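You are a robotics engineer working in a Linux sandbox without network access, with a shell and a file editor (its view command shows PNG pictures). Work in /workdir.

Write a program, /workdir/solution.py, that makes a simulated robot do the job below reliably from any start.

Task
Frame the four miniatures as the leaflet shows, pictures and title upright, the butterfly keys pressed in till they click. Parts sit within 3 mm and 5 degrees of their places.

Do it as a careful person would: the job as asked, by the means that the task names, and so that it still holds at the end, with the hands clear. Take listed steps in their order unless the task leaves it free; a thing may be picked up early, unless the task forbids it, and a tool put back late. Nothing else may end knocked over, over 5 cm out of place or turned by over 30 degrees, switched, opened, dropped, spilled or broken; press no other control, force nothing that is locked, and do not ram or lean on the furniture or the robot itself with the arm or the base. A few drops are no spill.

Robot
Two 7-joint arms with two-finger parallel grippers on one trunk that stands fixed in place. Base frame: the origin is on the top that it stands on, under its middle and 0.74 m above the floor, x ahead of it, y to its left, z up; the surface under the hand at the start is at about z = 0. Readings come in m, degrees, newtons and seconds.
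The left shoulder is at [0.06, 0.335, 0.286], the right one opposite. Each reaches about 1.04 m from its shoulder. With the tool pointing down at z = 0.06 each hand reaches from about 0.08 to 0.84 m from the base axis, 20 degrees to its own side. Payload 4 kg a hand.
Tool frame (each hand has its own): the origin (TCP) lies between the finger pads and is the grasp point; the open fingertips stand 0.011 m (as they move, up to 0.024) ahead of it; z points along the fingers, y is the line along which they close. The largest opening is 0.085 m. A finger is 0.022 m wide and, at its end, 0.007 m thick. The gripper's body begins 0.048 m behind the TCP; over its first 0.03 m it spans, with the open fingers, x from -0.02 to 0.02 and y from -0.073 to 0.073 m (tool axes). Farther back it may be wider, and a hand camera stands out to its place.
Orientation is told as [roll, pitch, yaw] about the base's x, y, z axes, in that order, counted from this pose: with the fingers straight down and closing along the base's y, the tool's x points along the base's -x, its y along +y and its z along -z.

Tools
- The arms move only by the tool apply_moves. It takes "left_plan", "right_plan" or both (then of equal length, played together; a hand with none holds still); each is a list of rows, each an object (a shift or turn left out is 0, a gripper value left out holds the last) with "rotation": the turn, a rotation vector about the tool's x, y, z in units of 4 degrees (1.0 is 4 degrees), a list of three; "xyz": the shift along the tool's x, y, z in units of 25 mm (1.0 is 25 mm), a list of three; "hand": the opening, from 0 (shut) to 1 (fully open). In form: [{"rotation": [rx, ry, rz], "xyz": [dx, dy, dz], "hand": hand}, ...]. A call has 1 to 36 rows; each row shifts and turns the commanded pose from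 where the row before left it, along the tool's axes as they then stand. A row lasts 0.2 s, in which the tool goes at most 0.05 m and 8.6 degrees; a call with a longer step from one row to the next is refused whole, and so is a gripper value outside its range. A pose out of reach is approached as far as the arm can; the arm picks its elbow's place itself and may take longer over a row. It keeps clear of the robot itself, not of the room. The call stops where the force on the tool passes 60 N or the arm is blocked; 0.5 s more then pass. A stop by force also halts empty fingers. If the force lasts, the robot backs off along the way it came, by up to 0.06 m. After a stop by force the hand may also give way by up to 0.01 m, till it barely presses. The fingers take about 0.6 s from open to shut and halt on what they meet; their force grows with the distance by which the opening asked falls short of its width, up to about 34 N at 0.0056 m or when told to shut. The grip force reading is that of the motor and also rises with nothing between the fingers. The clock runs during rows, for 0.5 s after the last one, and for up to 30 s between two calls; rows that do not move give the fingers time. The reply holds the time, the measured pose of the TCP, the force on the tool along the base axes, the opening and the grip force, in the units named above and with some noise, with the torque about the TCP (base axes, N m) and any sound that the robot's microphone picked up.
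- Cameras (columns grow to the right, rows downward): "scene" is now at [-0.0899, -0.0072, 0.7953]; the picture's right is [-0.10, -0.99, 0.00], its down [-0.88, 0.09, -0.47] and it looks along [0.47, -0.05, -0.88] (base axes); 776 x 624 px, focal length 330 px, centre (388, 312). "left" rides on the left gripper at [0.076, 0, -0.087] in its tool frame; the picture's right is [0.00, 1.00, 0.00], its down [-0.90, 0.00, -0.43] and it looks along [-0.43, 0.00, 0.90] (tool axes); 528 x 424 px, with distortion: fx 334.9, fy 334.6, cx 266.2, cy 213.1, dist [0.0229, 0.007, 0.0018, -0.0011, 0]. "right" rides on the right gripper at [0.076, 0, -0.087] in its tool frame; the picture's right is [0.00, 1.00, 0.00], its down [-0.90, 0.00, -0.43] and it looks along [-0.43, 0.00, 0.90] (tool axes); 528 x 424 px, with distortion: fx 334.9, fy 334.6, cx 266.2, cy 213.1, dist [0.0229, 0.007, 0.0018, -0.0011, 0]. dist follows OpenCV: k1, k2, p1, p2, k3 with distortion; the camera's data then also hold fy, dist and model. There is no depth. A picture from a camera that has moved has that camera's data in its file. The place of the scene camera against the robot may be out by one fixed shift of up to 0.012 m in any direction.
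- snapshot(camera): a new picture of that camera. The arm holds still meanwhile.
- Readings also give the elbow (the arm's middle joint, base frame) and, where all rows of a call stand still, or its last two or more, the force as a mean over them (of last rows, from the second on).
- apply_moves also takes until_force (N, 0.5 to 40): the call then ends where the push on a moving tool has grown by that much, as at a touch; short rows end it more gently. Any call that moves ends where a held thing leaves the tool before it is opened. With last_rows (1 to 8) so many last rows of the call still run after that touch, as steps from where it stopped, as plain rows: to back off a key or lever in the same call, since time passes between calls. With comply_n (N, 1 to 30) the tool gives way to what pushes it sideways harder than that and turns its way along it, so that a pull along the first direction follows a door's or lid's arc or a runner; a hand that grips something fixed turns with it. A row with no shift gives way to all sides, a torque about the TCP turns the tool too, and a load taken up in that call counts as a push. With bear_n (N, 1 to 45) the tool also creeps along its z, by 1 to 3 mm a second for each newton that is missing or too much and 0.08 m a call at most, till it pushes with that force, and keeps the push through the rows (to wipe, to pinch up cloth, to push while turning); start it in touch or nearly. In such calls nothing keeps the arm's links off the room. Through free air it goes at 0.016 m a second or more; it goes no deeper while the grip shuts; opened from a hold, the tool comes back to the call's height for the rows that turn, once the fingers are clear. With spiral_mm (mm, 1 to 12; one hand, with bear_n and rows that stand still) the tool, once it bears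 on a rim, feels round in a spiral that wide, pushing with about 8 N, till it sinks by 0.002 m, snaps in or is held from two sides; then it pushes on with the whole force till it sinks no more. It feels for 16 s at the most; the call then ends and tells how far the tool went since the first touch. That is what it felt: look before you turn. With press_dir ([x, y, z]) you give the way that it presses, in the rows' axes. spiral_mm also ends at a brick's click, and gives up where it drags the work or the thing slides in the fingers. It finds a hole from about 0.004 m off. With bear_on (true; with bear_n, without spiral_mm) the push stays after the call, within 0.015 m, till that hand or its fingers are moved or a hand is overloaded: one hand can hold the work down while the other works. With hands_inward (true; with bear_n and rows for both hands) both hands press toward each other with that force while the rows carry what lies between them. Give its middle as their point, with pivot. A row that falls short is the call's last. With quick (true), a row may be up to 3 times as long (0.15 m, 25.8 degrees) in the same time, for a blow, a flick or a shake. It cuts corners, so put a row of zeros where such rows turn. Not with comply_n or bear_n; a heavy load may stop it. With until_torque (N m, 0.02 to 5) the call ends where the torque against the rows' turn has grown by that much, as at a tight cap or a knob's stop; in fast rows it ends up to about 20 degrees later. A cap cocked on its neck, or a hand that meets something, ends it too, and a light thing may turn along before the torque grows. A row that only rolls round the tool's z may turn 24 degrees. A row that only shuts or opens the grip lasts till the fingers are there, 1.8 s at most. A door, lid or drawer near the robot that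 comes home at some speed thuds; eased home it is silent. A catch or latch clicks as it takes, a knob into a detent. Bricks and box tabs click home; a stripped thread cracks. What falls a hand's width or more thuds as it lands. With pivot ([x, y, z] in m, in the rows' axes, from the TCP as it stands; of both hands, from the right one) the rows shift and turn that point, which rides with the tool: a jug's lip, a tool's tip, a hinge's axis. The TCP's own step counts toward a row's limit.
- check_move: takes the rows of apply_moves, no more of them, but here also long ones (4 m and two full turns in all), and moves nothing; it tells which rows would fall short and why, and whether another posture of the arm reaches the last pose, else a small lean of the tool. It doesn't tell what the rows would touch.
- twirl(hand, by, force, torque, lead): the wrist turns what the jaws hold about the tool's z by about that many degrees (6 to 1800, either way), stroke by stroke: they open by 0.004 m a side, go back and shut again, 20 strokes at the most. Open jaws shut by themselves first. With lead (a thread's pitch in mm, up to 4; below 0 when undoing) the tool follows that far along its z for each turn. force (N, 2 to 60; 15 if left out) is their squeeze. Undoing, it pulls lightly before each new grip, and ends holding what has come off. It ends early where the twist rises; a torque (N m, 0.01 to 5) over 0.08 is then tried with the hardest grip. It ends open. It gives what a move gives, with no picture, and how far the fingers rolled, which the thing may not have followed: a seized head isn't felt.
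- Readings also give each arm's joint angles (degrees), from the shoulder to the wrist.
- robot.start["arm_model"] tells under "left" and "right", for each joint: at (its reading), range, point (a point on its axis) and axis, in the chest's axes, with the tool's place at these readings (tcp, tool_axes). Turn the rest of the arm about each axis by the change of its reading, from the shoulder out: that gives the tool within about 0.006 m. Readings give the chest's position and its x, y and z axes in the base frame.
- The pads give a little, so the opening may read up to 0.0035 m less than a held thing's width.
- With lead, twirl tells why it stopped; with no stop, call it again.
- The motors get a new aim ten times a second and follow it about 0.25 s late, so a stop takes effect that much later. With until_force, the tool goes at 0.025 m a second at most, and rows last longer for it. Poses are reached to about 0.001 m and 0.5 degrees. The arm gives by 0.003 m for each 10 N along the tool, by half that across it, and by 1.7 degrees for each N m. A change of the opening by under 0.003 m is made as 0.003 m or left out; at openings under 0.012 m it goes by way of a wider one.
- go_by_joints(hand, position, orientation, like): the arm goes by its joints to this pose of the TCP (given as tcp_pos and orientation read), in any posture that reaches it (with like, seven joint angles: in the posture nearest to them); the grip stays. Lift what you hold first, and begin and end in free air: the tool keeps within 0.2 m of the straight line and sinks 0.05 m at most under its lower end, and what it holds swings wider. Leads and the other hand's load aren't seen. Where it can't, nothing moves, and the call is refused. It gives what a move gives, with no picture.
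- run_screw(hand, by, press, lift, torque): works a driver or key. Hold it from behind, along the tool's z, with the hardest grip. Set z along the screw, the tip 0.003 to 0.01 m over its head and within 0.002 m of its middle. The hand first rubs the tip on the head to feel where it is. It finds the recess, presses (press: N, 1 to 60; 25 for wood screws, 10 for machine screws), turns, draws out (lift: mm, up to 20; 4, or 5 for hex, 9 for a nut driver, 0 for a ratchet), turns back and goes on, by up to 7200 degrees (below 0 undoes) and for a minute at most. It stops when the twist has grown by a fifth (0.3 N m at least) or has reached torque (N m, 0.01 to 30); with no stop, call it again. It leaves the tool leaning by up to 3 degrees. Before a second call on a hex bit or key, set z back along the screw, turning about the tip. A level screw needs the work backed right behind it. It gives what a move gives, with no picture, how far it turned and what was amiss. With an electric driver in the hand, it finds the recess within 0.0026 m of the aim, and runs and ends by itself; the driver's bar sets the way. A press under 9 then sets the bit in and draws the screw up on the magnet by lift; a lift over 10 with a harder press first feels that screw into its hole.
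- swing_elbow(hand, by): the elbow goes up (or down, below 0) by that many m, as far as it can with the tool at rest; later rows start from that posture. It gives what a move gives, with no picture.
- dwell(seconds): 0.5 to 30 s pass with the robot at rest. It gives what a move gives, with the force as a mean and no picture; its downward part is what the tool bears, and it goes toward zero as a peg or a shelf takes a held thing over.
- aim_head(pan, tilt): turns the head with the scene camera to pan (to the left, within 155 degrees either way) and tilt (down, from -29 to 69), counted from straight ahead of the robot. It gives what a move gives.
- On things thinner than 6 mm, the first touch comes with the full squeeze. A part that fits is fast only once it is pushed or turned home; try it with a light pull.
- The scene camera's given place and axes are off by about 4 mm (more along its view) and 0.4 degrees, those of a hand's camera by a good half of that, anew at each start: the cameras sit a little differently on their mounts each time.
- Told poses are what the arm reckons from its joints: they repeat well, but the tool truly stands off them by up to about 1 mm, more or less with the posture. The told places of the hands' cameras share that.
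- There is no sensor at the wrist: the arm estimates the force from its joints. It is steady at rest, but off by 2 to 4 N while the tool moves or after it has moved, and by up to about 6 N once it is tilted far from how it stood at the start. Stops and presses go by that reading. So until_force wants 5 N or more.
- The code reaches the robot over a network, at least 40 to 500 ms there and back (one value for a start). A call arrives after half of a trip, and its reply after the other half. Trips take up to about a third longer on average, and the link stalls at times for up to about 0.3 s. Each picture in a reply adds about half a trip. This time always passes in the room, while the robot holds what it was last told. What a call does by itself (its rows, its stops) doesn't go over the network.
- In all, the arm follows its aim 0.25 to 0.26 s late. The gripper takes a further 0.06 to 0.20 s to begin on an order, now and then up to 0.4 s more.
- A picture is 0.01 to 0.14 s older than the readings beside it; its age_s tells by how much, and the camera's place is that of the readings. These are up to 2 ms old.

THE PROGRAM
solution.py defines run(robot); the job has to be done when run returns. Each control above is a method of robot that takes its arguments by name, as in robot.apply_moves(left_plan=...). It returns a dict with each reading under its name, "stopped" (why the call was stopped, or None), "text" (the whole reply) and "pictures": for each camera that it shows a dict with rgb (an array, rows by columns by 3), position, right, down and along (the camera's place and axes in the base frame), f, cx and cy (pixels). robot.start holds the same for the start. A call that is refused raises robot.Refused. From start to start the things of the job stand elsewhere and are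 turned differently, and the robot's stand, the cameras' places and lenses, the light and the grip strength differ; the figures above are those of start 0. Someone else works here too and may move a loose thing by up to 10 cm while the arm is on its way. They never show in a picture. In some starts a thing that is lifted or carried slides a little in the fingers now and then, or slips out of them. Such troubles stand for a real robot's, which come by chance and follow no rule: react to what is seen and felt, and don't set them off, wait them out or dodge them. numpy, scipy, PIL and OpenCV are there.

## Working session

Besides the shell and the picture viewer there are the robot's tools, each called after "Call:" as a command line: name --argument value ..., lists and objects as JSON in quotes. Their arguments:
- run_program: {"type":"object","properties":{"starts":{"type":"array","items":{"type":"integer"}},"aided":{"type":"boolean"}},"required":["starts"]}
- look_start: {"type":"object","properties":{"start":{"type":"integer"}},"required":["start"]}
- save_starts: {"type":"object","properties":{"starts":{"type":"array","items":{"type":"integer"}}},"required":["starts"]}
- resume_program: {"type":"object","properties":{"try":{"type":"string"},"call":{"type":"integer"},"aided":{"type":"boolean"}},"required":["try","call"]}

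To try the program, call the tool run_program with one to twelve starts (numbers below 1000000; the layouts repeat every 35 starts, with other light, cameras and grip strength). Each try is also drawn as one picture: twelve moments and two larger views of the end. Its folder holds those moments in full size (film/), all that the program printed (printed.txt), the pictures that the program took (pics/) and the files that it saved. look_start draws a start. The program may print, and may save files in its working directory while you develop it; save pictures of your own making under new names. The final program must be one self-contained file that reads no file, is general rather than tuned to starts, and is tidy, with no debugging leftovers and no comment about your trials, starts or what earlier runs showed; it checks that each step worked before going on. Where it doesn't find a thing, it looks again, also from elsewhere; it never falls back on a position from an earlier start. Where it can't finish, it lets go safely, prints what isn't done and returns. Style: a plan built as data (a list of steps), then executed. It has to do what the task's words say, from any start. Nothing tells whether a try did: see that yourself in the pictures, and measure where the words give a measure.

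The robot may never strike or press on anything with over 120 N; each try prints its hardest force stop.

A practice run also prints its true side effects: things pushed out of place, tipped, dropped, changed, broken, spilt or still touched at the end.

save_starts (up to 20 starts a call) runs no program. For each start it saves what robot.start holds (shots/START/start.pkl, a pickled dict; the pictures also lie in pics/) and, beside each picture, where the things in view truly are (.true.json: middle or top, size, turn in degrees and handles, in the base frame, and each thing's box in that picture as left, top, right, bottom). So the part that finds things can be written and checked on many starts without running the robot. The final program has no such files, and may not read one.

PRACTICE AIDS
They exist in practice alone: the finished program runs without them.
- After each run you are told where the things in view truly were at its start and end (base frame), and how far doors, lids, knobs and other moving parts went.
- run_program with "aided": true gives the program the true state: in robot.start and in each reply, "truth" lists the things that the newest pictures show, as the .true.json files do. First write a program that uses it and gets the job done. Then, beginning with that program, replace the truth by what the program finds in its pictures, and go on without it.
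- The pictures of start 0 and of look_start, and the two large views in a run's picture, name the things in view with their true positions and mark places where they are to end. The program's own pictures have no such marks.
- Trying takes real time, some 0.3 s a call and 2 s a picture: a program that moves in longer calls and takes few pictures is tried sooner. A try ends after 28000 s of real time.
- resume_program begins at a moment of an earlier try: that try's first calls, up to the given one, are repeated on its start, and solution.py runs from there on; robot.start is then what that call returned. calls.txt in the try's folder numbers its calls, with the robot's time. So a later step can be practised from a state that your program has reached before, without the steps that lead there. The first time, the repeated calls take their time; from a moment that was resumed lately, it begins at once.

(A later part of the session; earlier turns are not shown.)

Call:
run_program --starts '[88,73,105,106,109,110,111,112,113,114,115,116]' --aided true

```text
start 88: the program ran to its end; ended at 626 s after 287 calls; force stops 0; side effects: none; picture: runs/021_start88/film.png
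truly, at the start (base frame, m): green miniature painting middle [0.574, 0.217, 0.006], turned -107.0 degrees; yellow miniature painting middle [0.513, -0.016, 0.006], turned 21.0 degrees; red miniature painting middle [0.526, -0.384, 0.006], turned -135.0 degrees; blue miniature painting middle [0.479, 0.168, 0.006], turned -87.0 degrees; pinned moulding middle [0.207, -0.444, 0.016], turned -7.0 degrees; moulding middle [0.332, 0.231, 0.011], turned 0.0 degrees; moulding middle [0.437, -0.257, 0.011], turned -157.0 degrees; moulding middle [0.295, 0.387, 0.011], turned -177.0 degrees; title plate middle [0.18, -0.154, 0.005], turned 96.0 degrees; butterfly key middle [0.317, 0.095, 0.007], turned -151.0 degrees; butterfly key middle [0.346, 0.16, 0.007], turned 36.0 degrees; butterfly key middle [0.438, 0.078, 0.007], turned -3.0 degrees; frame back middle [0.345, -0.07, 0.015], turned -90.0 degrees; leaflet middle [0.669, -0.07, 0.133], turned -90.0 degrees; shut pencil case middle [0.365, 0.485, 0.017], turned -82.0 degrees; brush tin middle [0.688, 0.517, 0.101], turned -90.0 degrees
truly, at the end (base frame, m): green miniature painting middle [0.382, -0.034, 0.021], turned -90.0 degrees; yellow miniature painting middle [0.382, -0.106, 0.021], turned -90.0 degrees; red miniature painting middle [0.31, -0.034, 0.021], turned -90.0 degrees; blue miniature painting middle [0.31, -0.106, 0.021], turned -90.0 degrees; pinned moulding middle [0.249, -0.071, 0.031], turned -90.0 degrees; moulding middle [0.346, -0.167, 0.026], turned 0.0 degrees; moulding middle [0.345, 0.026, 0.026], turned -180.0 degrees; moulding middle [0.442, -0.07, 0.026], turned 90.0 degrees; title plate middle [0.249, -0.072, 0.042], turned -90.0 degrees; butterfly key middle [0.249, 0.025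, 0.034], turned -180.0 degrees; butterfly key middle [0.249, -0.167, 0.034], turned 92.0 degrees; butterfly key middle [0.441, 0.026, 0.034], turned 90.0 degrees; butterfly key middle [0.442, -0.166, 0.034], turned 1.0 degrees; sketchbook middle [0.355, -0.625, 0.009], turned -95.0 degrees; shut pencil case middle [0.365, 0.485, 0.017], turned -82.0 degrees
The miniatures are framed.
calls 287 sim 626.1 real 998

start 73: the program ran to its end; ended at 676 s after 313 calls; force stops 0; side effects: none; picture: runs/021_start73/film.png
truly, at the start (base frame, m): green miniature painting middle [0.51, 0.181, 0.006], turned 91.0 degrees; yellow miniature painting middle [0.239, -0.057, 0.006], turned -90.0 degrees; red miniature painting middle [0.468, -0.046, 0.006], turned 1.0 degrees; blue miniature painting middle [0.434, 0.356, 0.006], turned -151.0 degrees; pinned moulding middle [0.243, -0.275, 0.016], turned 3.0 degrees; moulding middle [0.208, 0.458, 0.011], turned 41.0 degrees; moulding middle [0.402, -0.182, 0.011], turned 6.0 degrees; moulding middle [0.516, 0.343, 0.011], turned -95.0 degrees; title plate middle [0.611, -0.21, 0.005], turned 1.0 degrees; butterfly key middle [0.1, 0.215, 0.007], turned 139.0 degrees; butterfly key middle [0.095, 0.132, 0.007], turned -159.0 degrees; butterfly key middle [0.354, 0.479, 0.007], turned 39.0 degrees; butterfly key middle [0.438, 0.537, 0.007], turned 157.0 degrees; shut pencil case middle [0.365, 0.685, 0.017], turned -82.0 degrees; frame back middle [0.345, 0.13, 0.015], turned -90.0 degrees; brush tin middle [0.688, 0.717, 0.101], turned -90.0 degrees
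truly, at the end (base frame, m): green miniature painting middle [0.382, 0.165, 0.021], turned -90.0 degrees; yellow miniature painting middle [0.382, 0.093, 0.021], turned -90.0 degrees; red miniature painting middle [0.31, 0.165, 0.021], turned -90.0 degrees; blue miniature painting middle [0.31, 0.093, 0.021], turned -90.0 degrees; pinned moulding middle [0.25, 0.129, 0.031], turned -90.0 degrees; moulding middle [0.442, 0.128, 0.026], turned 90.0 degrees; moulding middle [0.346, 0.033, 0.026], turned 0.0 degrees; moulding middle [0.346, 0.225, 0.026], turned 180.0 degrees; title plate middle [0.25, 0.129, 0.042], turned -90.0 degrees; butterfly key middle [0.25, 0.033, 0.034], turned 90.0 degrees; shut pencil case middle [0.365, 0.685, 0.017], turned -82.0 degrees; sketchbook middle [0.355, -0.765, 0.009], turned -85.0 degrees
fit the green miniature: the green miniature slipped out of the fingers
fit the pinned moulding: the moulding slipped out of the fingers
The miniatures are framed.
calls 313 sim 675.9 real 1159

start 105: the program ran to its end; ended at 648 s after 289 calls; force stops 0; side effects: none; picture: runs/021_start105/film.png
truly, at the start (base frame, m): green miniature painting middle [0.5, 0.204, 0.006], turned 154.0 degrees; yellow miniature painting middle [0.543, -0.339, 0.006], turned -61.0 degrees; red miniature painting middle [0.27, -0.239, 0.006], turned -54.0 degrees; blue miniature painting middle [0.451, 0.112, 0.006], turned -3.0 degrees; pinned moulding middle [0.285, -0.487, 0.016], turned -1.0 degrees; moulding middle [0.298, 0.22, 0.011], turned -19.0 degrees; moulding middle [0.435, -0.419, 0.011], turned -2.0 degrees; moulding middle [0.243, 0.351, 0.011], turned 165.0 degrees; title plate middle [0.432, -0.284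, 0.005], turned 77.0 degrees; butterfly key middle [0.158, -0.099, 0.007], turned 141.0 degrees; butterfly key middle [0.516, 0.008, 0.007], turned -53.0 degrees; butterfly key middle [0.091, 0.067, 0.007], turned 67.0 degrees; butterfly key middle [0.234, 0.103, 0.007], turned 133.0 degrees; leaflet middle [0.672, -0.054, 0.133], turned -90.0 degrees; frame back middle [0.345, -0.07, 0.015], turned -90.0 degrees; sketchbook middle [0.355, -0.625, 0.009], turned -95.0 degrees
truly, at the end (base frame, m): green miniature painting middle [0.38, -0.034, 0.021], turned -90.0 degrees; yellow miniature painting middle [0.381, -0.106, 0.021], turned -90.0 degrees; red miniature painting middle [0.308, -0.034, 0.021], turned -90.0 degrees; blue miniature painting middle [0.308, -0.106, 0.021], turned -90.0 degrees; pinned moulding middle [0.248, -0.07, 0.031], turned -90.0 degrees; moulding middle [0.344, -0.166, 0.026], turned 0.0 degrees; moulding middle [0.441, -0.071, 0.026], turned 90.0 degrees; moulding middle [0.345, 0.026, 0.026], turned 180.0 degrees; title plate middle [0.248, -0.07, 0.042], turned -90.0 degrees; butterfly key middle [0.248, -0.166, 0.034], turned 89.0 degrees; butterfly key middle [0.249, 0.026, 0.034], turned 0.0 degrees; butterfly key middle [0.44, -0.166, 0.034], turned 0.0 degrees; butterfly key middle [0.441, 0.025, 0.034], turned 90.0 degrees; sketchbook middle [0.355, -0.625, 0.009], turned -95.0 degrees; shut pencil case middle [0.365, 0.485, 0.017], turned -82.0 degrees
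The miniatures are framed.
calls 289 sim 647.8 real 1068

start 106: the program ran to its end; ended at 593 s after 288 calls; force stops 0; side effects: none; picture: runs/021_start106/film.png
truly, at the start (base frame, m): green miniature painting middle [0.361, 0.131, 0.006], turned -83.0 degrees; yellow miniature painting middle [0.288, -0.281, 0.006], turned 32.0 degrees; red miniature painting middle [0.521, -0.171, 0.006], turned 84.0 degrees; blue miniature painting middle [0.475, 0.191, 0.006], turned 142.0 degrees; pinned moulding middle [0.293, -0.457, 0.016], turned 4.0 degrees; moulding middle [0.305, 0.239, 0.011], turned 1.0 degrees; moulding middle [0.313, -0.383, 0.011], turned 2.0 degrees; moulding middle [0.454, 0.313, 0.011], turned 2.0 degrees; title plate middle [0.424, -0.291, 0.005], turned 120.0 degrees; butterfly key middle [0.449, 0.259, 0.007], turned 3.0 degrees; butterfly key middle [0.09, 0.036, 0.007], turned 45.0 degrees; butterfly key middle [0.288, 0.148, 0.007], turned 137.0 degrees; butterfly key middle [0.528, 0.066, 0.007], turned -156.0 degrees; leaflet middle [0.669, -0.07, 0.133], turned -90.0 degrees; frame back middle [0.345, -0.07, 0.015], turned -90.0 degrees; shut pencil case middle [0.365, 0.485, 0.017], turned -82.0 degrees
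truly, at the end (base frame, m): green miniature painting middle [0.381, -0.034, 0.021], turned -90.0 degrees; yellow miniature painting middle [0.381, -0.106, 0.021], turned -90.0 degrees; red miniature painting middle [0.309, -0.034, 0.021], turned -90.0 degrees; blue miniature painting middle [0.309, -0.106, 0.021], turned -90.0 degrees; pinned moulding middle [0.248, -0.07, 0.031], turned -90.0 degrees; moulding middle [0.345, -0.166, 0.026], turned 0.0 degrees; moulding middle [0.441, -0.07, 0.026], turned 90.0 degrees; moulding middle [0.344, 0.026, 0.026], turned -180.0 degrees; title plate middle [0.248, -0.07, 0.042], turned -90.0 degrees; butterfly key middle [0.441, -0.166, 0.034], turned 0.0 degrees; butterfly key middle [0.248, -0.166, 0.034], turned 90.0 degrees; butterfly key middle [0.44, 0.026, 0.034], turned 90.0 degrees; butterfly key middle [0.248, 0.026, 0.034], turned -180.0 degrees; sketchbook middle [0.355, -0.625, 0.009], turned -95.0 degrees; shut pencil case middle [0.365, 0.485, 0.017], turned -82.0 degrees
The miniatures are framed.
calls 288 sim 593.1 real 955

start 109: the program ran to its end; ended at 1709 s after 600 calls; force stops 0; side effects: none; picture: runs/021_start109/film.png
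truly, at the start (base frame, m): green miniature painting middle [0.356, 0.108, 0.006], turned -82.0 degrees; yellow miniature painting middle [0.352, -0.426, 0.006], turned 49.0 degrees; red miniature painting middle [0.514, -0.095, 0.006], turned 120.0 degrees; blue miniature painting middle [0.518, 0.042, 0.006], turned 74.0 degrees; pinned moulding middle [0.57, -0.42, 0.016], turned -120.0 degrees; moulding middle [0.279, 0.222, 0.011], turned 4.0 degrees; moulding middle [0.331, -0.338, 0.011], turned 6.0 degrees; moulding middle [0.34, 0.309, 0.011], turned -5.0 degrees; title plate middle [0.168, -0.231, 0.005], turned 144.0 degrees; butterfly key middle [0.205, 0.079, 0.007], turned 89.0 degrees; butterfly key middle [0.44, 0.162, 0.007], turned 162.0 degrees; butterfly key middle [0.549, 0.225, 0.007], turned -152.0 degrees; butterfly key middle [0.452, 0.383, 0.007], turned -32.0 degrees; frame back middle [0.345, -0.07, 0.015], turned -90.0 degrees; leaflet middle [0.669, -0.07, 0.133], turned -90.0 degrees; shut pencil case middle [0.365, 0.485, 0.017], turned -82.0 degrees
truly, at the end (base frame, m): green miniature painting middle [0.381, -0.034, 0.021], turned -90.0 degrees; yellow miniature painting middle [0.381, -0.106, 0.021], turned -90.0 degrees; red miniature painting middle [0.309, -0.034, 0.021], turned -90.0 degrees; blue miniature painting middle [0.31, -0.106, 0.021], turned -90.0 degrees; pinned moulding middle [0.249, -0.07, 0.031], turned -90.0 degrees; moulding middle [0.345, -0.166, 0.026], turned 0.0 degrees; moulding middle [0.441, -0.07, 0.026], turned 90.0 degrees; moulding middle [0.34, 0.315, 0.016], turned -27.0 degrees; title plate middle [0.168, -0.231, 0.005], turned 144.0 degrees; butterfly key middle [0.205, 0.079,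 0.007], turned 89.0 degrees; butterfly key middle [0.549, 0.225, 0.007], turned -152.0 degrees; butterfly key middle [0.452, 0.383, 0.007], turned -32.0 degrees; sketchbook middle [0.355, -0.625, 0.009], turned -95.0 degrees; frame back middle [0.345, -0.07, 0.015], turned -90.0 degrees
fit the top moulding: the moulding slipped out of the fingers
fit the left moulding: the moulding slipped out of the fingers
fit the left moulding: the moulding is no longer where it was
fit the left moulding: no moulding is to be found within reach
fit the left moulding: the moulding is no longer where it was
CRASH RuntimeError('too many calls') [(1663, 'stand_clear'), (948, 'park'), (905, 'travel'), (1727, 'call')]
calls 602 sim 1708.9 real 2669

start 110: the program ran to its end; ended at 684 s after 334 calls; force stops 0; side effects: none; picture: runs/021_start110/film.png
truly, at the start (base frame, m): green miniature painting middle [0.058, 0.121, 0.006], turned 69.0 degrees; yellow miniature painting middle [0.247, -0.314, 0.006], turned -44.0 degrees; red miniature painting middle [0.474, -0.348, 0.006], turned 119.0 degrees; blue miniature painting middle [0.528, 0.198, 0.006], turned 103.0 degrees; pinned moulding middle [0.282, -0.478, 0.016], turned -12.0 degrees; moulding middle [0.281, 0.099, 0.011], turned 7.0 degrees; moulding middle [0.288, -0.389, 0.011], turned 1.0 degrees; moulding middle [0.323, 0.259, 0.011], turned 167.0 degrees; title plate middle [0.416, -0.251, 0.005], turned 159.0 degrees; butterfly key middle [0.295, 0.337, 0.007], turned 113.0 degrees; butterfly key middle [0.14, 0.183, 0.007], turned 31.0 degrees; butterfly key middle [0.507, -0.024, 0.007], turned 166.0 degrees; butterfly key middle [0.395, 0.159, 0.007], turned 79.0 degrees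; leaflet middle [0.667, -0.073, 0.133], turned -90.0 degrees; frame back middle [0.345, -0.07, 0.015], turned -90.0 degrees; shut pencil case middle [0.365, 0.485, 0.017], turned -82.0 degrees
truly, at the end (base frame, m): green miniature painting middle [0.382, -0.034, 0.021], turned -90.0 degrees; yellow miniature painting middle [0.381, -0.106, 0.021], turned -90.0 degrees; red miniature painting middle [0.309, -0.033, 0.021], turned -90.0 degrees; blue miniature painting middle [0.309, -0.105, 0.021], turned -90.0 degrees; pinned moulding middle [0.249, -0.069, 0.031], turned -90.0 degrees; moulding middle [0.344, -0.166, 0.026], turned 0.0 degrees; moulding middle [0.441, -0.07, 0.026], turned 90.0 degrees; moulding middle [0.346, 0.026, 0.026], turned 180.0 degrees; title plate middle [0.249, -0.068, 0.042], turned -90.0 degrees; butterfly key middle [0.442, 0.026, 0.034], turned 91.0 degrees; butterfly key middle [0.25, 0.027, 0.034], turned -1.0 degrees; butterfly key middle [0.44, -0.166, 0.034], turned 180.0 degrees; butterfly key middle [0.248, -0.165, 0.034], turned 90.0 degrees; sketchbook middle [0.355, -0.625, 0.009], turned -95.0 degrees; shut pencil case middle [0.365, 0.485, 0.017], turned -82.0 degrees
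fit the green miniature: the green miniature slipped out of the fingers
fit the right moulding: the moulding slipped out of the fingers
The miniatures are framed.
calls 334 sim 683.8 real 1154

start 111: the program ran to its end; ended at 586 s after 266 calls; force stops 0; side effects: none; picture: runs/021_start111/film.png
truly, at the start (base frame, m): green miniature painting middle [0.399, 0.173, 0.006], turned -104.0 degrees; yellow miniature painting middle [0.212, -0.305, 0.006], turned -50.0 degrees; red miniature painting middle [0.444, -0.281, 0.006], turned -125.0 degrees; blue miniature painting middle [0.508, 0.117, 0.006], turned -153.0 degrees; pinned moulding middle [0.266, -0.475, 0.016], turned -7.0 degrees; moulding middle [0.365, 0.251, 0.011], turned 1.0 degrees; moulding middle [0.353, -0.399, 0.011], turned -3.0 degrees; moulding middle [0.238, 0.173, 0.011], turned -1.0 degrees; title plate middle [0.614, -0.374, 0.005], turned 144.0 degrees; butterfly key middle [0.159, 0.076, 0.007], turned 49.0 degrees; butterfly key middle [0.198, 0.021, 0.007], turned 12.0 degrees; butterfly key middle [0.149, -0.04, 0.007], turned 69.0 degrees; butterfly key middle [0.096, 0.175, 0.007], turned -167.0 degrees; frame back middle [0.345, -0.07, 0.015], turned -90.0 degrees; leaflet middle [0.665, -0.081, 0.133], turned -90.0 degrees; shut pencil case middle [0.365, 0.485, 0.017], turned -82.0 degrees
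truly, at the end (base frame, m): green miniature painting middle [0.381, -0.034, 0.021], turned -90.0 degrees; yellow miniature painting middle [0.381, -0.107, 0.021], turned -90.0 degrees; red miniature painting middle [0.31, -0.034, 0.021], turned -90.0 degrees; blue miniature painting middle [0.309, -0.107, 0.021], turned -90.0 degrees; pinned moulding middle [0.249, -0.07, 0.031], turned -90.0 degrees; moulding middle [0.441, -0.071, 0.026], turned 90.0 degrees; moulding middle [0.346, 0.026, 0.026], turned 180.0 degrees; moulding middle [0.345, -0.166, 0.026], turned 0.0 degrees; title plate middle [0.249, -0.069, 0.042], turned -90.0 degrees; butterfly key middle [0.441, -0.166, 0.034], turned 0.0 degrees; butterfly key middle [0.25, 0.026, 0.034], turned 0.0 degrees; butterfly key middle [0.248, -0.166, 0.034], turned 90.0 degrees; butterfly key middle [0.442, 0.025, 0.034], turned 90.0 degrees; sketchbook middle [0.355, -0.625, 0.009], turned -95.0 degrees; shut pencil case middle [0.365, 0.485, 0.017], turned -82.0 degrees
The miniatures are framed.
calls 266 sim 585.4 real 952

start 112: the program ran to its end; ended at 666 s after 311 calls; force stops 0; side effects: none; picture: runs/021_start112/film.png
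truly, at the start (base frame, m): green miniature painting middle [0.517, 0.147, 0.006], turned 39.0 degrees; yellow miniature painting middle [0.433, -0.35, 0.006], turned 92.0 degrees; red miniature painting middle [0.215, -0.237, 0.006], turned 82.0 degrees; blue miniature painting middle [0.131, 0.105, 0.006], turned 110.0 degrees; pinned moulding middle [0.526, -0.315, 0.016], turned -94.0 degrees; moulding middle [0.236, 0.216, 0.011], turned -14.0 degrees; moulding middle [0.265, -0.396, 0.011], turned 4.0 degrees; moulding middle [0.338, 0.31, 0.011], turned 1.0 degrees; title plate middle [0.369, -0.282, 0.005], turned 75.0 degrees; butterfly key middle [0.25, 0.074, 0.007], turned 179.0 degrees; butterfly key middle [0.349, 0.117, 0.007], turned -11.0 degrees; butterfly key middle [0.12, 0.004, 0.007], turned -119.0 degrees; butterfly key middle [0.345, 0.4, 0.007], turned 176.0 degrees; leaflet middle [0.669, -0.07, 0.133], turned -90.0 degrees; shut pencil case middle [0.365, 0.485, 0.017], turned -82.0 degrees; frame back middle [0.345, -0.07, 0.015], turned -90.0 degrees
truly, at the end (base frame, m): green miniature painting middle [0.38, -0.034, 0.021], turned -90.0 degrees; yellow miniature painting middle [0.381, -0.106, 0.021], turned -90.0 degrees; red miniature painting middle [0.309, -0.034, 0.021], turned -90.0 degrees; blue miniature painting middle [0.309, -0.106, 0.021], turned -90.0 degrees; pinned moulding middle [0.248, -0.071, 0.031], turned -90.0 degrees; moulding middle [0.344, -0.166, 0.026], turned 0.0 degrees; moulding middle [0.441, -0.07, 0.026], turned 90.0 degrees; moulding middle [0.345, 0.026, 0.026], turned -180.0 degrees; title plate middle [0.248, -0.07, 0.042], turned -90.0 degrees; butterfly key middle [0.441, 0.026, 0.034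], turned -90.0 degrees; butterfly key middle [0.249, 0.026, 0.034], turned 0.0 degrees; butterfly key middle [0.44, -0.165, 0.034], turned -180.0 degrees; butterfly key middle [0.248, -0.167, 0.034], turned 90.0 degrees; sketchbook middle [0.355, -0.625, 0.009], turned -95.0 degrees; shut pencil case middle [0.365, 0.485, 0.017], turned -82.0 degrees
fit the top moulding: the moulding slipped out of the fingers
fit the bottom right key: the butterfly key slipped out of the fingers
The miniatures are framed.
calls 311 sim 665.4 real 1098

start 113: the program ran to its end; ended at 513 s after 265 calls; force stops 0; side effects: none; picture: runs/021_start113/film.png
truly, at the start (base frame, m): green miniature painting middle [0.325, 0.11, 0.006], turned 139.0 degrees; yellow miniature painting middle [0.298, -0.363, 0.006], turned 43.0 degrees; red miniature painting middle [0.446, -0.361, 0.006], turned -47.0 degrees; blue miniature painting middle [0.177, 0.118, 0.006], turned 66.0 degrees; pinned moulding middle [0.358, -0.461, 0.016], turned 0.0 degrees; moulding middle [0.366, 0.201, 0.011], turned -2.0 degrees; moulding middle [0.188, -0.223, 0.011], turned 0.0 degrees; moulding middle [0.427, 0.278, 0.011], turned 5.0 degrees; title plate middle [0.393, -0.238, 0.005], turned 5.0 degrees; butterfly key middle [0.152, 0.034, 0.007], turned 112.0 degrees; butterfly key middle [0.396, 0.119, 0.007], turned -156.0 degrees; butterfly key middle [0.192, -0.109, 0.007], turned -127.0 degrees; butterfly key middle [0.386, 0.386, 0.007], turned -68.0 degrees; leaflet middle [0.64, -0.13, 0.133], turned -84.0 degrees; frame back middle [0.345, -0.07, 0.015], turned -90.0 degrees; shut pencil case middle [0.365, 0.485, 0.017], turned -82.0 degrees
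truly, at the end (base frame, m): green miniature painting middle [0.381, -0.034, 0.021], turned -90.0 degrees; yellow miniature painting middle [0.381, -0.107, 0.021], turned -90.0 degrees; red miniature painting middle [0.309, -0.035, 0.021], turned -90.0 degrees; blue miniature painting middle [0.309, -0.107, 0.021], turned -90.0 degrees; pinned moulding middle [0.249, -0.07, 0.031], turned -90.0 degrees; moulding middle [0.441, -0.071, 0.026], turned 90.0 degrees; moulding middle [0.345, -0.167, 0.026], turned 0.0 degrees; moulding middle [0.345, 0.025, 0.026], turned -180.0 degrees; title plate middle [0.249, -0.071, 0.042], turned -90.0 degrees; butterfly key middle [0.441, -0.166, 0.034], turned 180.0 degrees; butterfly key middle [0.249, 0.025, 0.034], turned -180.0 degrees; butterfly key middle [0.249, -0.166, 0.034], turned -90.0 degrees; butterfly key middle [0.441, 0.025, 0.034], turned -90.0 degrees; sketchbook middle [0.355, -0.625, 0.009], turned -95.0 degrees; shut pencil case middle [0.365, 0.485, 0.017], turned -82.0 degrees
The miniatures are framed.
calls 265 sim 512.6 real 866

start 114: the program ran to its end; ended at 526 s after 267 calls; force stops 0; side effects: none; picture: runs/021_start114/film.png
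truly, at the start (base frame, m): green miniature painting middle [0.567, 0.258, 0.006], turned -37.0 degrees; yellow miniature painting middle [0.388, -0.245, 0.006], turned 91.0 degrees; red miniature painting middle [0.276, -0.254, 0.006], turned 60.0 degrees; blue miniature painting middle [0.418, 0.344, 0.006], turned 104.0 degrees; pinned moulding middle [0.296, -0.458, 0.016], turned -174.0 degrees; moulding middle [0.124, 0.152, 0.011], turned 174.0 degrees; moulding middle [0.268, -0.369, 0.011], turned 2.0 degrees; moulding middle [0.306, 0.246, 0.011], turned 10.0 degrees; title plate middle [0.468, -0.405, 0.005], turned 66.0 degrees; butterfly key middle [0.287, 0.104, 0.007], turned -69.0 degrees; butterfly key middle [0.496, -0.101, 0.007], turned 12.0 degrees; butterfly key middle [0.169, -0.013, 0.007], turned -38.0 degrees; butterfly key middle [0.143, 0.253, 0.007], turned -136.0 degrees; leaflet middle [0.65, -0.067, 0.133], turned -96.0 degrees; frame back middle [0.345, -0.07, 0.015], turned -90.0 degrees; shut pencil case middle [0.365, 0.485, 0.017], turned -82.0 degrees
truly, at the end (base frame, m): green miniature painting middle [0.382, -0.035, 0.021], turned -90.0 degrees; yellow miniature painting middle [0.382, -0.107, 0.021], turned -90.0 degrees; red miniature painting middle [0.31, -0.035, 0.021], turned -90.0 degrees; blue miniature painting middle [0.309, -0.108, 0.021], turned -90.0 degrees; pinned moulding middle [0.25, -0.071, 0.031], turned -90.0 degrees; moulding middle [0.346, 0.025, 0.026], turned 180.0 degrees; moulding middle [0.442, -0.071, 0.026], turned 90.0 degrees; moulding middle [0.346, -0.167, 0.026], turned 0.0 degrees; title plate middle [0.25, -0.07, 0.042], turned -90.0 degrees; butterfly key middle [0.442,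 0.025, 0.034], turned -90.0 degrees; butterfly key middle [0.25, 0.025, 0.034], turned 0.0 degrees; butterfly key middle [0.25, -0.167, 0.034], turned -91.0 degrees; sketchbook middle [0.355, -0.625, 0.009], turned -95.0 degrees; shut pencil case middle [0.365, 0.485, 0.017], turned -82.0 degrees
fit the blue miniature: the blue miniature is no longer where it was
The miniatures are framed.
calls 267 sim 526.0 real 903

start 115: the program ran to its end; ended at 656 s after 277 calls; force stops 0; side effects: none; picture: runs/021_start115/film.png
truly, at the start (base frame, m): green miniature painting middle [0.514, -0.031, 0.006], turned 33.0 degrees; yellow miniature painting middle [0.256, -0.254, 0.006], turned 12.0 degrees; red miniature painting middle [0.553, -0.411, 0.006], turned 77.0 degrees; blue miniature painting middle [0.464, 0.12, 0.006], turned -172.0 degrees; pinned moulding middle [0.242, -0.456, 0.016], turned -172.0 degrees; moulding middle [0.223, 0.17, 0.011], turned -9.0 degrees; moulding middle [0.335, -0.39, 0.011], turned 0.0 degrees; moulding middle [0.34, 0.293, 0.011], turned -1.0 degrees; title plate middle [0.455, -0.274, 0.005], turned -85.0 degrees; butterfly key middle [0.427, 0.24, 0.007], turned -95.0 degrees; butterfly key middle [0.386, 0.091, 0.007], turned -127.0 degrees; butterfly key middle [0.284, 0.369, 0.007], turned 155.0 degrees; butterfly key middle [0.159, 0.25, 0.007], turned 143.0 degrees; leaflet middle [0.668, -0.07, 0.133], turned -91.0 degrees; frame back middle [0.345, -0.07, 0.015], turned -90.0 degrees; shut pencil case middle [0.365, 0.485, 0.017], turned -82.0 degrees
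truly, at the end (base frame, m): green miniature painting middle [0.381, -0.035, 0.021], turned -90.0 degrees; yellow miniature painting middle [0.381, -0.106, 0.021], turned -90.0 degrees; red miniature painting middle [0.309, -0.035, 0.021], turned -90.0 degrees; blue miniature painting middle [0.309, -0.106, 0.021], turned -90.0 degrees; pinned moulding middle [0.249, -0.071, 0.031], turned -90.0 degrees; moulding middle [0.345, -0.167, 0.026], turned 0.0 degrees; moulding middle [0.441, -0.071, 0.026], turned 90.0 degrees; moulding middle [0.345, 0.025, 0.026], turned -180.0 degrees; title plate middle [0.249, -0.071, 0.042], turned -90.0 degrees; butterfly key middle [0.249, 0.025, 0.034], turned 0.0 degrees; butterfly key middle [0.441, -0.167, 0.034], turned -180.0 degrees; butterfly key middle [0.249, -0.167, 0.034], turned -90.0 degrees; butterfly key middle [0.441, 0.025, 0.034], turned 89.0 degrees; sketchbook middle [0.355, -0.625, 0.009], turned -95.0 degrees; shut pencil case middle [0.365, 0.485, 0.017], turned -82.0 degrees
fit the left moulding: the moulding slipped out of the fingers
The miniatures are framed.
calls 277 sim 655.8 real 1026

start 116: the program ran to its end; ended at 654 s after 281 calls; force stops 0; side effects: none; picture: runs/021_start116/film.png
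truly, at the start (base frame, m): green miniature painting middle [0.194, -0.091, 0.006], turned 174.0 degrees; yellow miniature painting middle [0.501, -0.469, 0.006], turned 79.0 degrees; red miniature painting middle [0.408, -0.569, 0.006], turned 149.0 degrees; blue miniature painting middle [0.479, -0.031, 0.006], turned -161.0 degrees; pinned moulding middle [0.192, -0.674, 0.016], turned -176.0 degrees; moulding middle [0.223, 0.037, 0.011], turned 177.0 degrees; moulding middle [0.21, -0.45, 0.011], turned -180.0 degrees; moulding middle [0.132, 0.147, 0.011], turned 25.0 degrees; title plate middle [0.467, -0.682, 0.005], turned 165.0 degrees; butterfly key middle [0.317, -0.114, 0.007], turned -16.0 degrees; butterfly key middle [0.404, 0.082, 0.007], turned 57.0 degrees; butterfly key middle [0.162, -0.018, 0.007], turned 5.0 degrees; butterfly key middle [0.359, -0.049, 0.007], turned 166.0 degrees; leaflet middle [0.657, -0.242, 0.133], turned -89.0 degrees; sketchbook middle [0.355, -0.825, 0.009], turned -95.0 degrees; frame back middle [0.345, -0.27, 0.015], turned -90.0 degrees
truly, at the end (base frame, m): green miniature painting middle [0.381, -0.235, 0.021], turned -90.0 degrees; yellow miniature painting middle [0.382, -0.306, 0.021], turned -90.0 degrees; red miniature painting middle [0.309, -0.233, 0.021], turned -90.0 degrees; blue miniature painting middle [0.309, -0.306, 0.021], turned -90.0 degrees; pinned moulding middle [0.249, -0.27, 0.031], turned -90.0 degrees; moulding middle [0.441, -0.27, 0.026], turned 90.0 degrees; moulding middle [0.345, -0.174, 0.026], turned -180.0 degrees; moulding middle [0.345, -0.366, 0.026], turned 0.0 degrees; title plate middle [0.248, -0.27, 0.042], turned -90.0 degrees; butterfly key middle [0.442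, -0.174, 0.034], turned -90.0 degrees; butterfly key middle [0.441, -0.366, 0.034], turned 0.0 degrees; butterfly key middle [0.249, -0.174, 0.034], turned 0.0 degrees; butterfly key middle [0.249, -0.366, 0.034], turned 89.0 degrees; sketchbook middle [0.355, -0.825, 0.009], turned -95.0 degrees
fit the left moulding: the moulding is no longer where it was
The miniatures are framed.
calls 281 sim 653.4 real 1023
```

```bash
cd /workdir && grep -n '>>' runs/021_start109/log.txt; cat dev/show.sh; cat /tmp/track.py | head -30; python3 /tmp/track.py 021_start109 moulding | tail -30
```

```text
188:>> fit the top moulding: the moulding slipped out of the fingers
313:>> fit the left moulding: the moulding slipped out of the fingers
867:>> fit the left moulding: the moulding is no longer where it was
1586:>> fit the left moulding: no moulding is to be found within reach
2152:>> fit the left moulding: the moulding is no longer where it was
2756:>> CRASH RuntimeError('too many calls') [(1663, 'stand_clear'), (948, 'park'), (905, 'travel'), (1727, 'call')]
#!/bin/bash
# show.sh run from to : compact log between hook calls
awk -v a=$2 -v b=$3 '{ if ($1 ~ /^[0-9]+$/) n=$1+0; if (n>=a && n<=b) print }' /workdir/runs/$1/log.txt | grep -v "sup 0\.[0-${4:-4}]" | sed -e 's/ \[[-0-9]*, [-0-9]*, [-0-9]*, [-0-9]*, [-0-9]*, [-0-9]*, [-0-9]*\]//' -e "s/'until_force': /uf/" -e 's/stopped in row [0-9]* ([a-z]* hand): //' -e 's/, /,/g' -e 's/   */ /g' -e 's/-0\.0,/0,/g' -e 's/\b0\.0,/0,/g' | cut -c1-170
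import sys; sys.path.insert(0,'/workdir/dev')
from util import *
R=Run(sys.argv[1]); last=None
for n,nm,kw,r in R.log:
    if isinstance(r,dict):
        ts=[(t['centre'],t['yaw'],t['tilt']) for t in r.get('truth',[]) if sys.argv[2] in t['name']]
        if ts and ts!=last: print(n,ts); last=ts
0 [([0.57, -0.42, 0.016], -120.0, 0), ([0.279, 0.222, 0.011], 4.0, 0), ([0.331, -0.338, 0.011], 6.0, 0), ([0.34, 0.309, 0.011], -5.0, 0)]
92 [([0.57, -0.42, 0.076], -120.0, 0), ([0.279, 0.222, 0.011], 4.0, 0), ([0.331, -0.338, 0.011], 6.0, 0), ([0.34, 0.309, 0.011], -5.0, 0)]
93 [([0.561, -0.357, 0.142], -117.0, 0), ([0.279, 0.222, 0.011], 4.0, 0), ([0.331, -0.338, 0.011], 6.0, 0), ([0.34, 0.309, 0.011], -5.0, 0)]
94 [([0.539, -0.298, 0.088], -113.0, 0), ([0.279, 0.222, 0.011], 4.0, 0), ([0.331, -0.338, 0.011], 6.0, 0), ([0.34, 0.309, 0.011], -5.0, 0)]
95 [([0.476, -0.196, 0.085], -106.0, 0), ([0.279, 0.222, 0.011], 4.0, 0), ([0.331, -0.338, 0.011], 6.0, 0), ([0.34, 0.309, 0.011], -5.0, 0)]
96 [([0.298, -0.085, 0.079], -90.0, 0), ([0.279, 0.222, 0.011], 4.0, 0), ([0.331, -0.338, 0.011], 6.0, 0), ([0.34, 0.309, 0.011], -5.0, 0)]
98 [([0.246, -0.07, 0.062], -90.0, 1), ([0.279, 0.222, 0.011], 4.0, 0), ([0.331, -0.338, 0.011], 6.0, 0), ([0.34, 0.309, 0.011], -5.0, 0)]
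99 [([0.249, -0.07, 0.031], -90.0, 0), ([0.279, 0.222, 0.011], 4.0, 0), ([0.331, -0.338, 0.011], 6.0, 0), ([0.34, 0.309, 0.011], -5.0, 0)]
109 [([0.249, -0.07, 0.031], -90.0, 0), ([0.279, 0.221, 0.011], 4.0, 0), ([0.331, -0.338, 0.011], 6.0, 0), ([0.34, 0.309, 0.011], -5.0, 0)]
110 [([0.249, -0.07, 0.031], -90.0, 0), ([0.279, 0.221, 0.071], 4.0, 0), ([0.331, -0.338, 0.011], 6.0, 0), ([0.34, 0.309, 0.011], -5.0, 0)]
111 [([0.249, -0.07, 0.031], -90.0, 0), ([0.36, -0.116, 0.074], 0.0, 0), ([0.331, -0.338, 0.011], 6.0, 0), ([0.34, 0.309, 0.011], -5.0, 0)]
113 [([0.249, -0.07, 0.031], -90.0, 0), ([0.345, -0.169, 0.057], 0.0, 0), ([0.331, -0.338, 0.011], 6.0, 0), ([0.34, 0.309, 0.011], -5.0, 0)]
114 [([0.249, -0.07, 0.031], -90.0, 0), ([0.345, -0.166, 0.026], 0.0, 0), ([0.331, -0.338, 0.011], 6.0, 0), ([0.34, 0.309, 0.011], -5.0, 0)]
124 [([0.249, -0.07, 0.031], -90.0, 0), ([0.345, -0.166, 0.026], 0.0, 0), ([0.331, -0.337, 0.011], 6.0, 0), ([0.34, 0.309, 0.011], -5.0, 0)]
125 [([0.249, -0.07, 0.031], -90.0, 0), ([0.345, -0.166, 0.026], 0.0, 0), ([0.331, -0.337, 0.071], 6.0, 0), ([0.34, 0.309, 0.011], -5.0, 0)]
126 [([0.249, -0.07, 0.031], -90.0, 0), ([0.345, -0.166, 0.026], 0.0, 0), ([0.395, -0.2, 0.042], 53.0, 19), ([0.34, 0.309, 0.011], -5.0, 0)]
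127 [([0.249, -0.07, 0.031], -90.0, 0), ([0.345, -0.166, 0.026], 0.0, 0), ([0.398, -0.207, 0.04], 48.0, 18), ([0.34, 0.309, 0.011], -5.0, 0)]
137 [([0.249, -0.07, 0.031], -90.0, 0), ([0.345, -0.166, 0.026], 0.0, 0), ([0.397, -0.207, 0.096], 48.0, 18), ([0.34, 0.309, 0.011], -5.0, 0)]
138 [([0.249, -0.07, 0.031], -90.0, 0), ([0.345, -0.166, 0.026], 0.0, 0), ([0.395, -0.271, 0.071], 0.0, 0), ([0.34, 0.309, 0.011], -5.0, 0)]
139 [([0.249, -0.07, 0.031], -90.0, 0), ([0.345, -0.166, 0.026], 0.0, 0), ([0.395, -0.27, 0.041], 0.0, 0), ([0.34, 0.309, 0.011], -5.0, 0)]
140 [([0.249, -0.07, 0.031], -90.0, 0), ([0.345, -0.166, 0.026], 0.0, 0), ([0.395, -0.27, 0.011], 0.0, 0), ([0.34, 0.309, 0.011], -5.0, 0)]
151 [([0.249, -0.07, 0.031], -90.0, 0), ([0.345, -0.166, 0.026], 0.0, 0), ([0.395, -0.27, 0.071], 0.0, 0), ([0.34, 0.309, 0.011], -5.0, 0)]
152 [([0.249, -0.07, 0.031], -90.0, 0), ([0.345, -0.166, 0.026], 0.0, 0), ([0.391, -0.086, 0.074], 90.0, 0), ([0.34, 0.309, 0.011], -5.0, 0)]
154 [([0.249, -0.07, 0.031], -90.0, 0), ([0.345, -0.166, 0.026], 0.0, 0), ([0.444, -0.069, 0.057], 90.0, 0), ([0.34, 0.309, 0.011], -5.0, 0)]
155 [([0.249, -0.07, 0.031], -90.0, 0), ([0.345, -0.166, 0.026], 0.0, 0), ([0.441, -0.07, 0.026], 90.0, 0), ([0.34, 0.309, 0.011], -5.0, 0)]
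165 [([0.249, -0.07, 0.031], -90.0, 0), ([0.345, -0.166, 0.026], 0.0, 0), ([0.441, -0.07, 0.026], 90.0, 0), ([0.34, 0.308, 0.011], -4.0, 0)]
166 [([0.249, -0.07, 0.031], -90.0, 0), ([0.345, -0.166, 0.026], 0.0, 0), ([0.441, -0.07, 0.026], 90.0, 0), ([0.34, 0.309, 0.071], -4.0, 0)]
167 [([0.249, -0.07, 0.031], -90.0, 0), ([0.345, -0.166, 0.026], 0.0, 0), ([0.441, -0.07, 0.026], 90.0, 0), ([0.34, 0.315, 0.016], -27.0, 90)]
```

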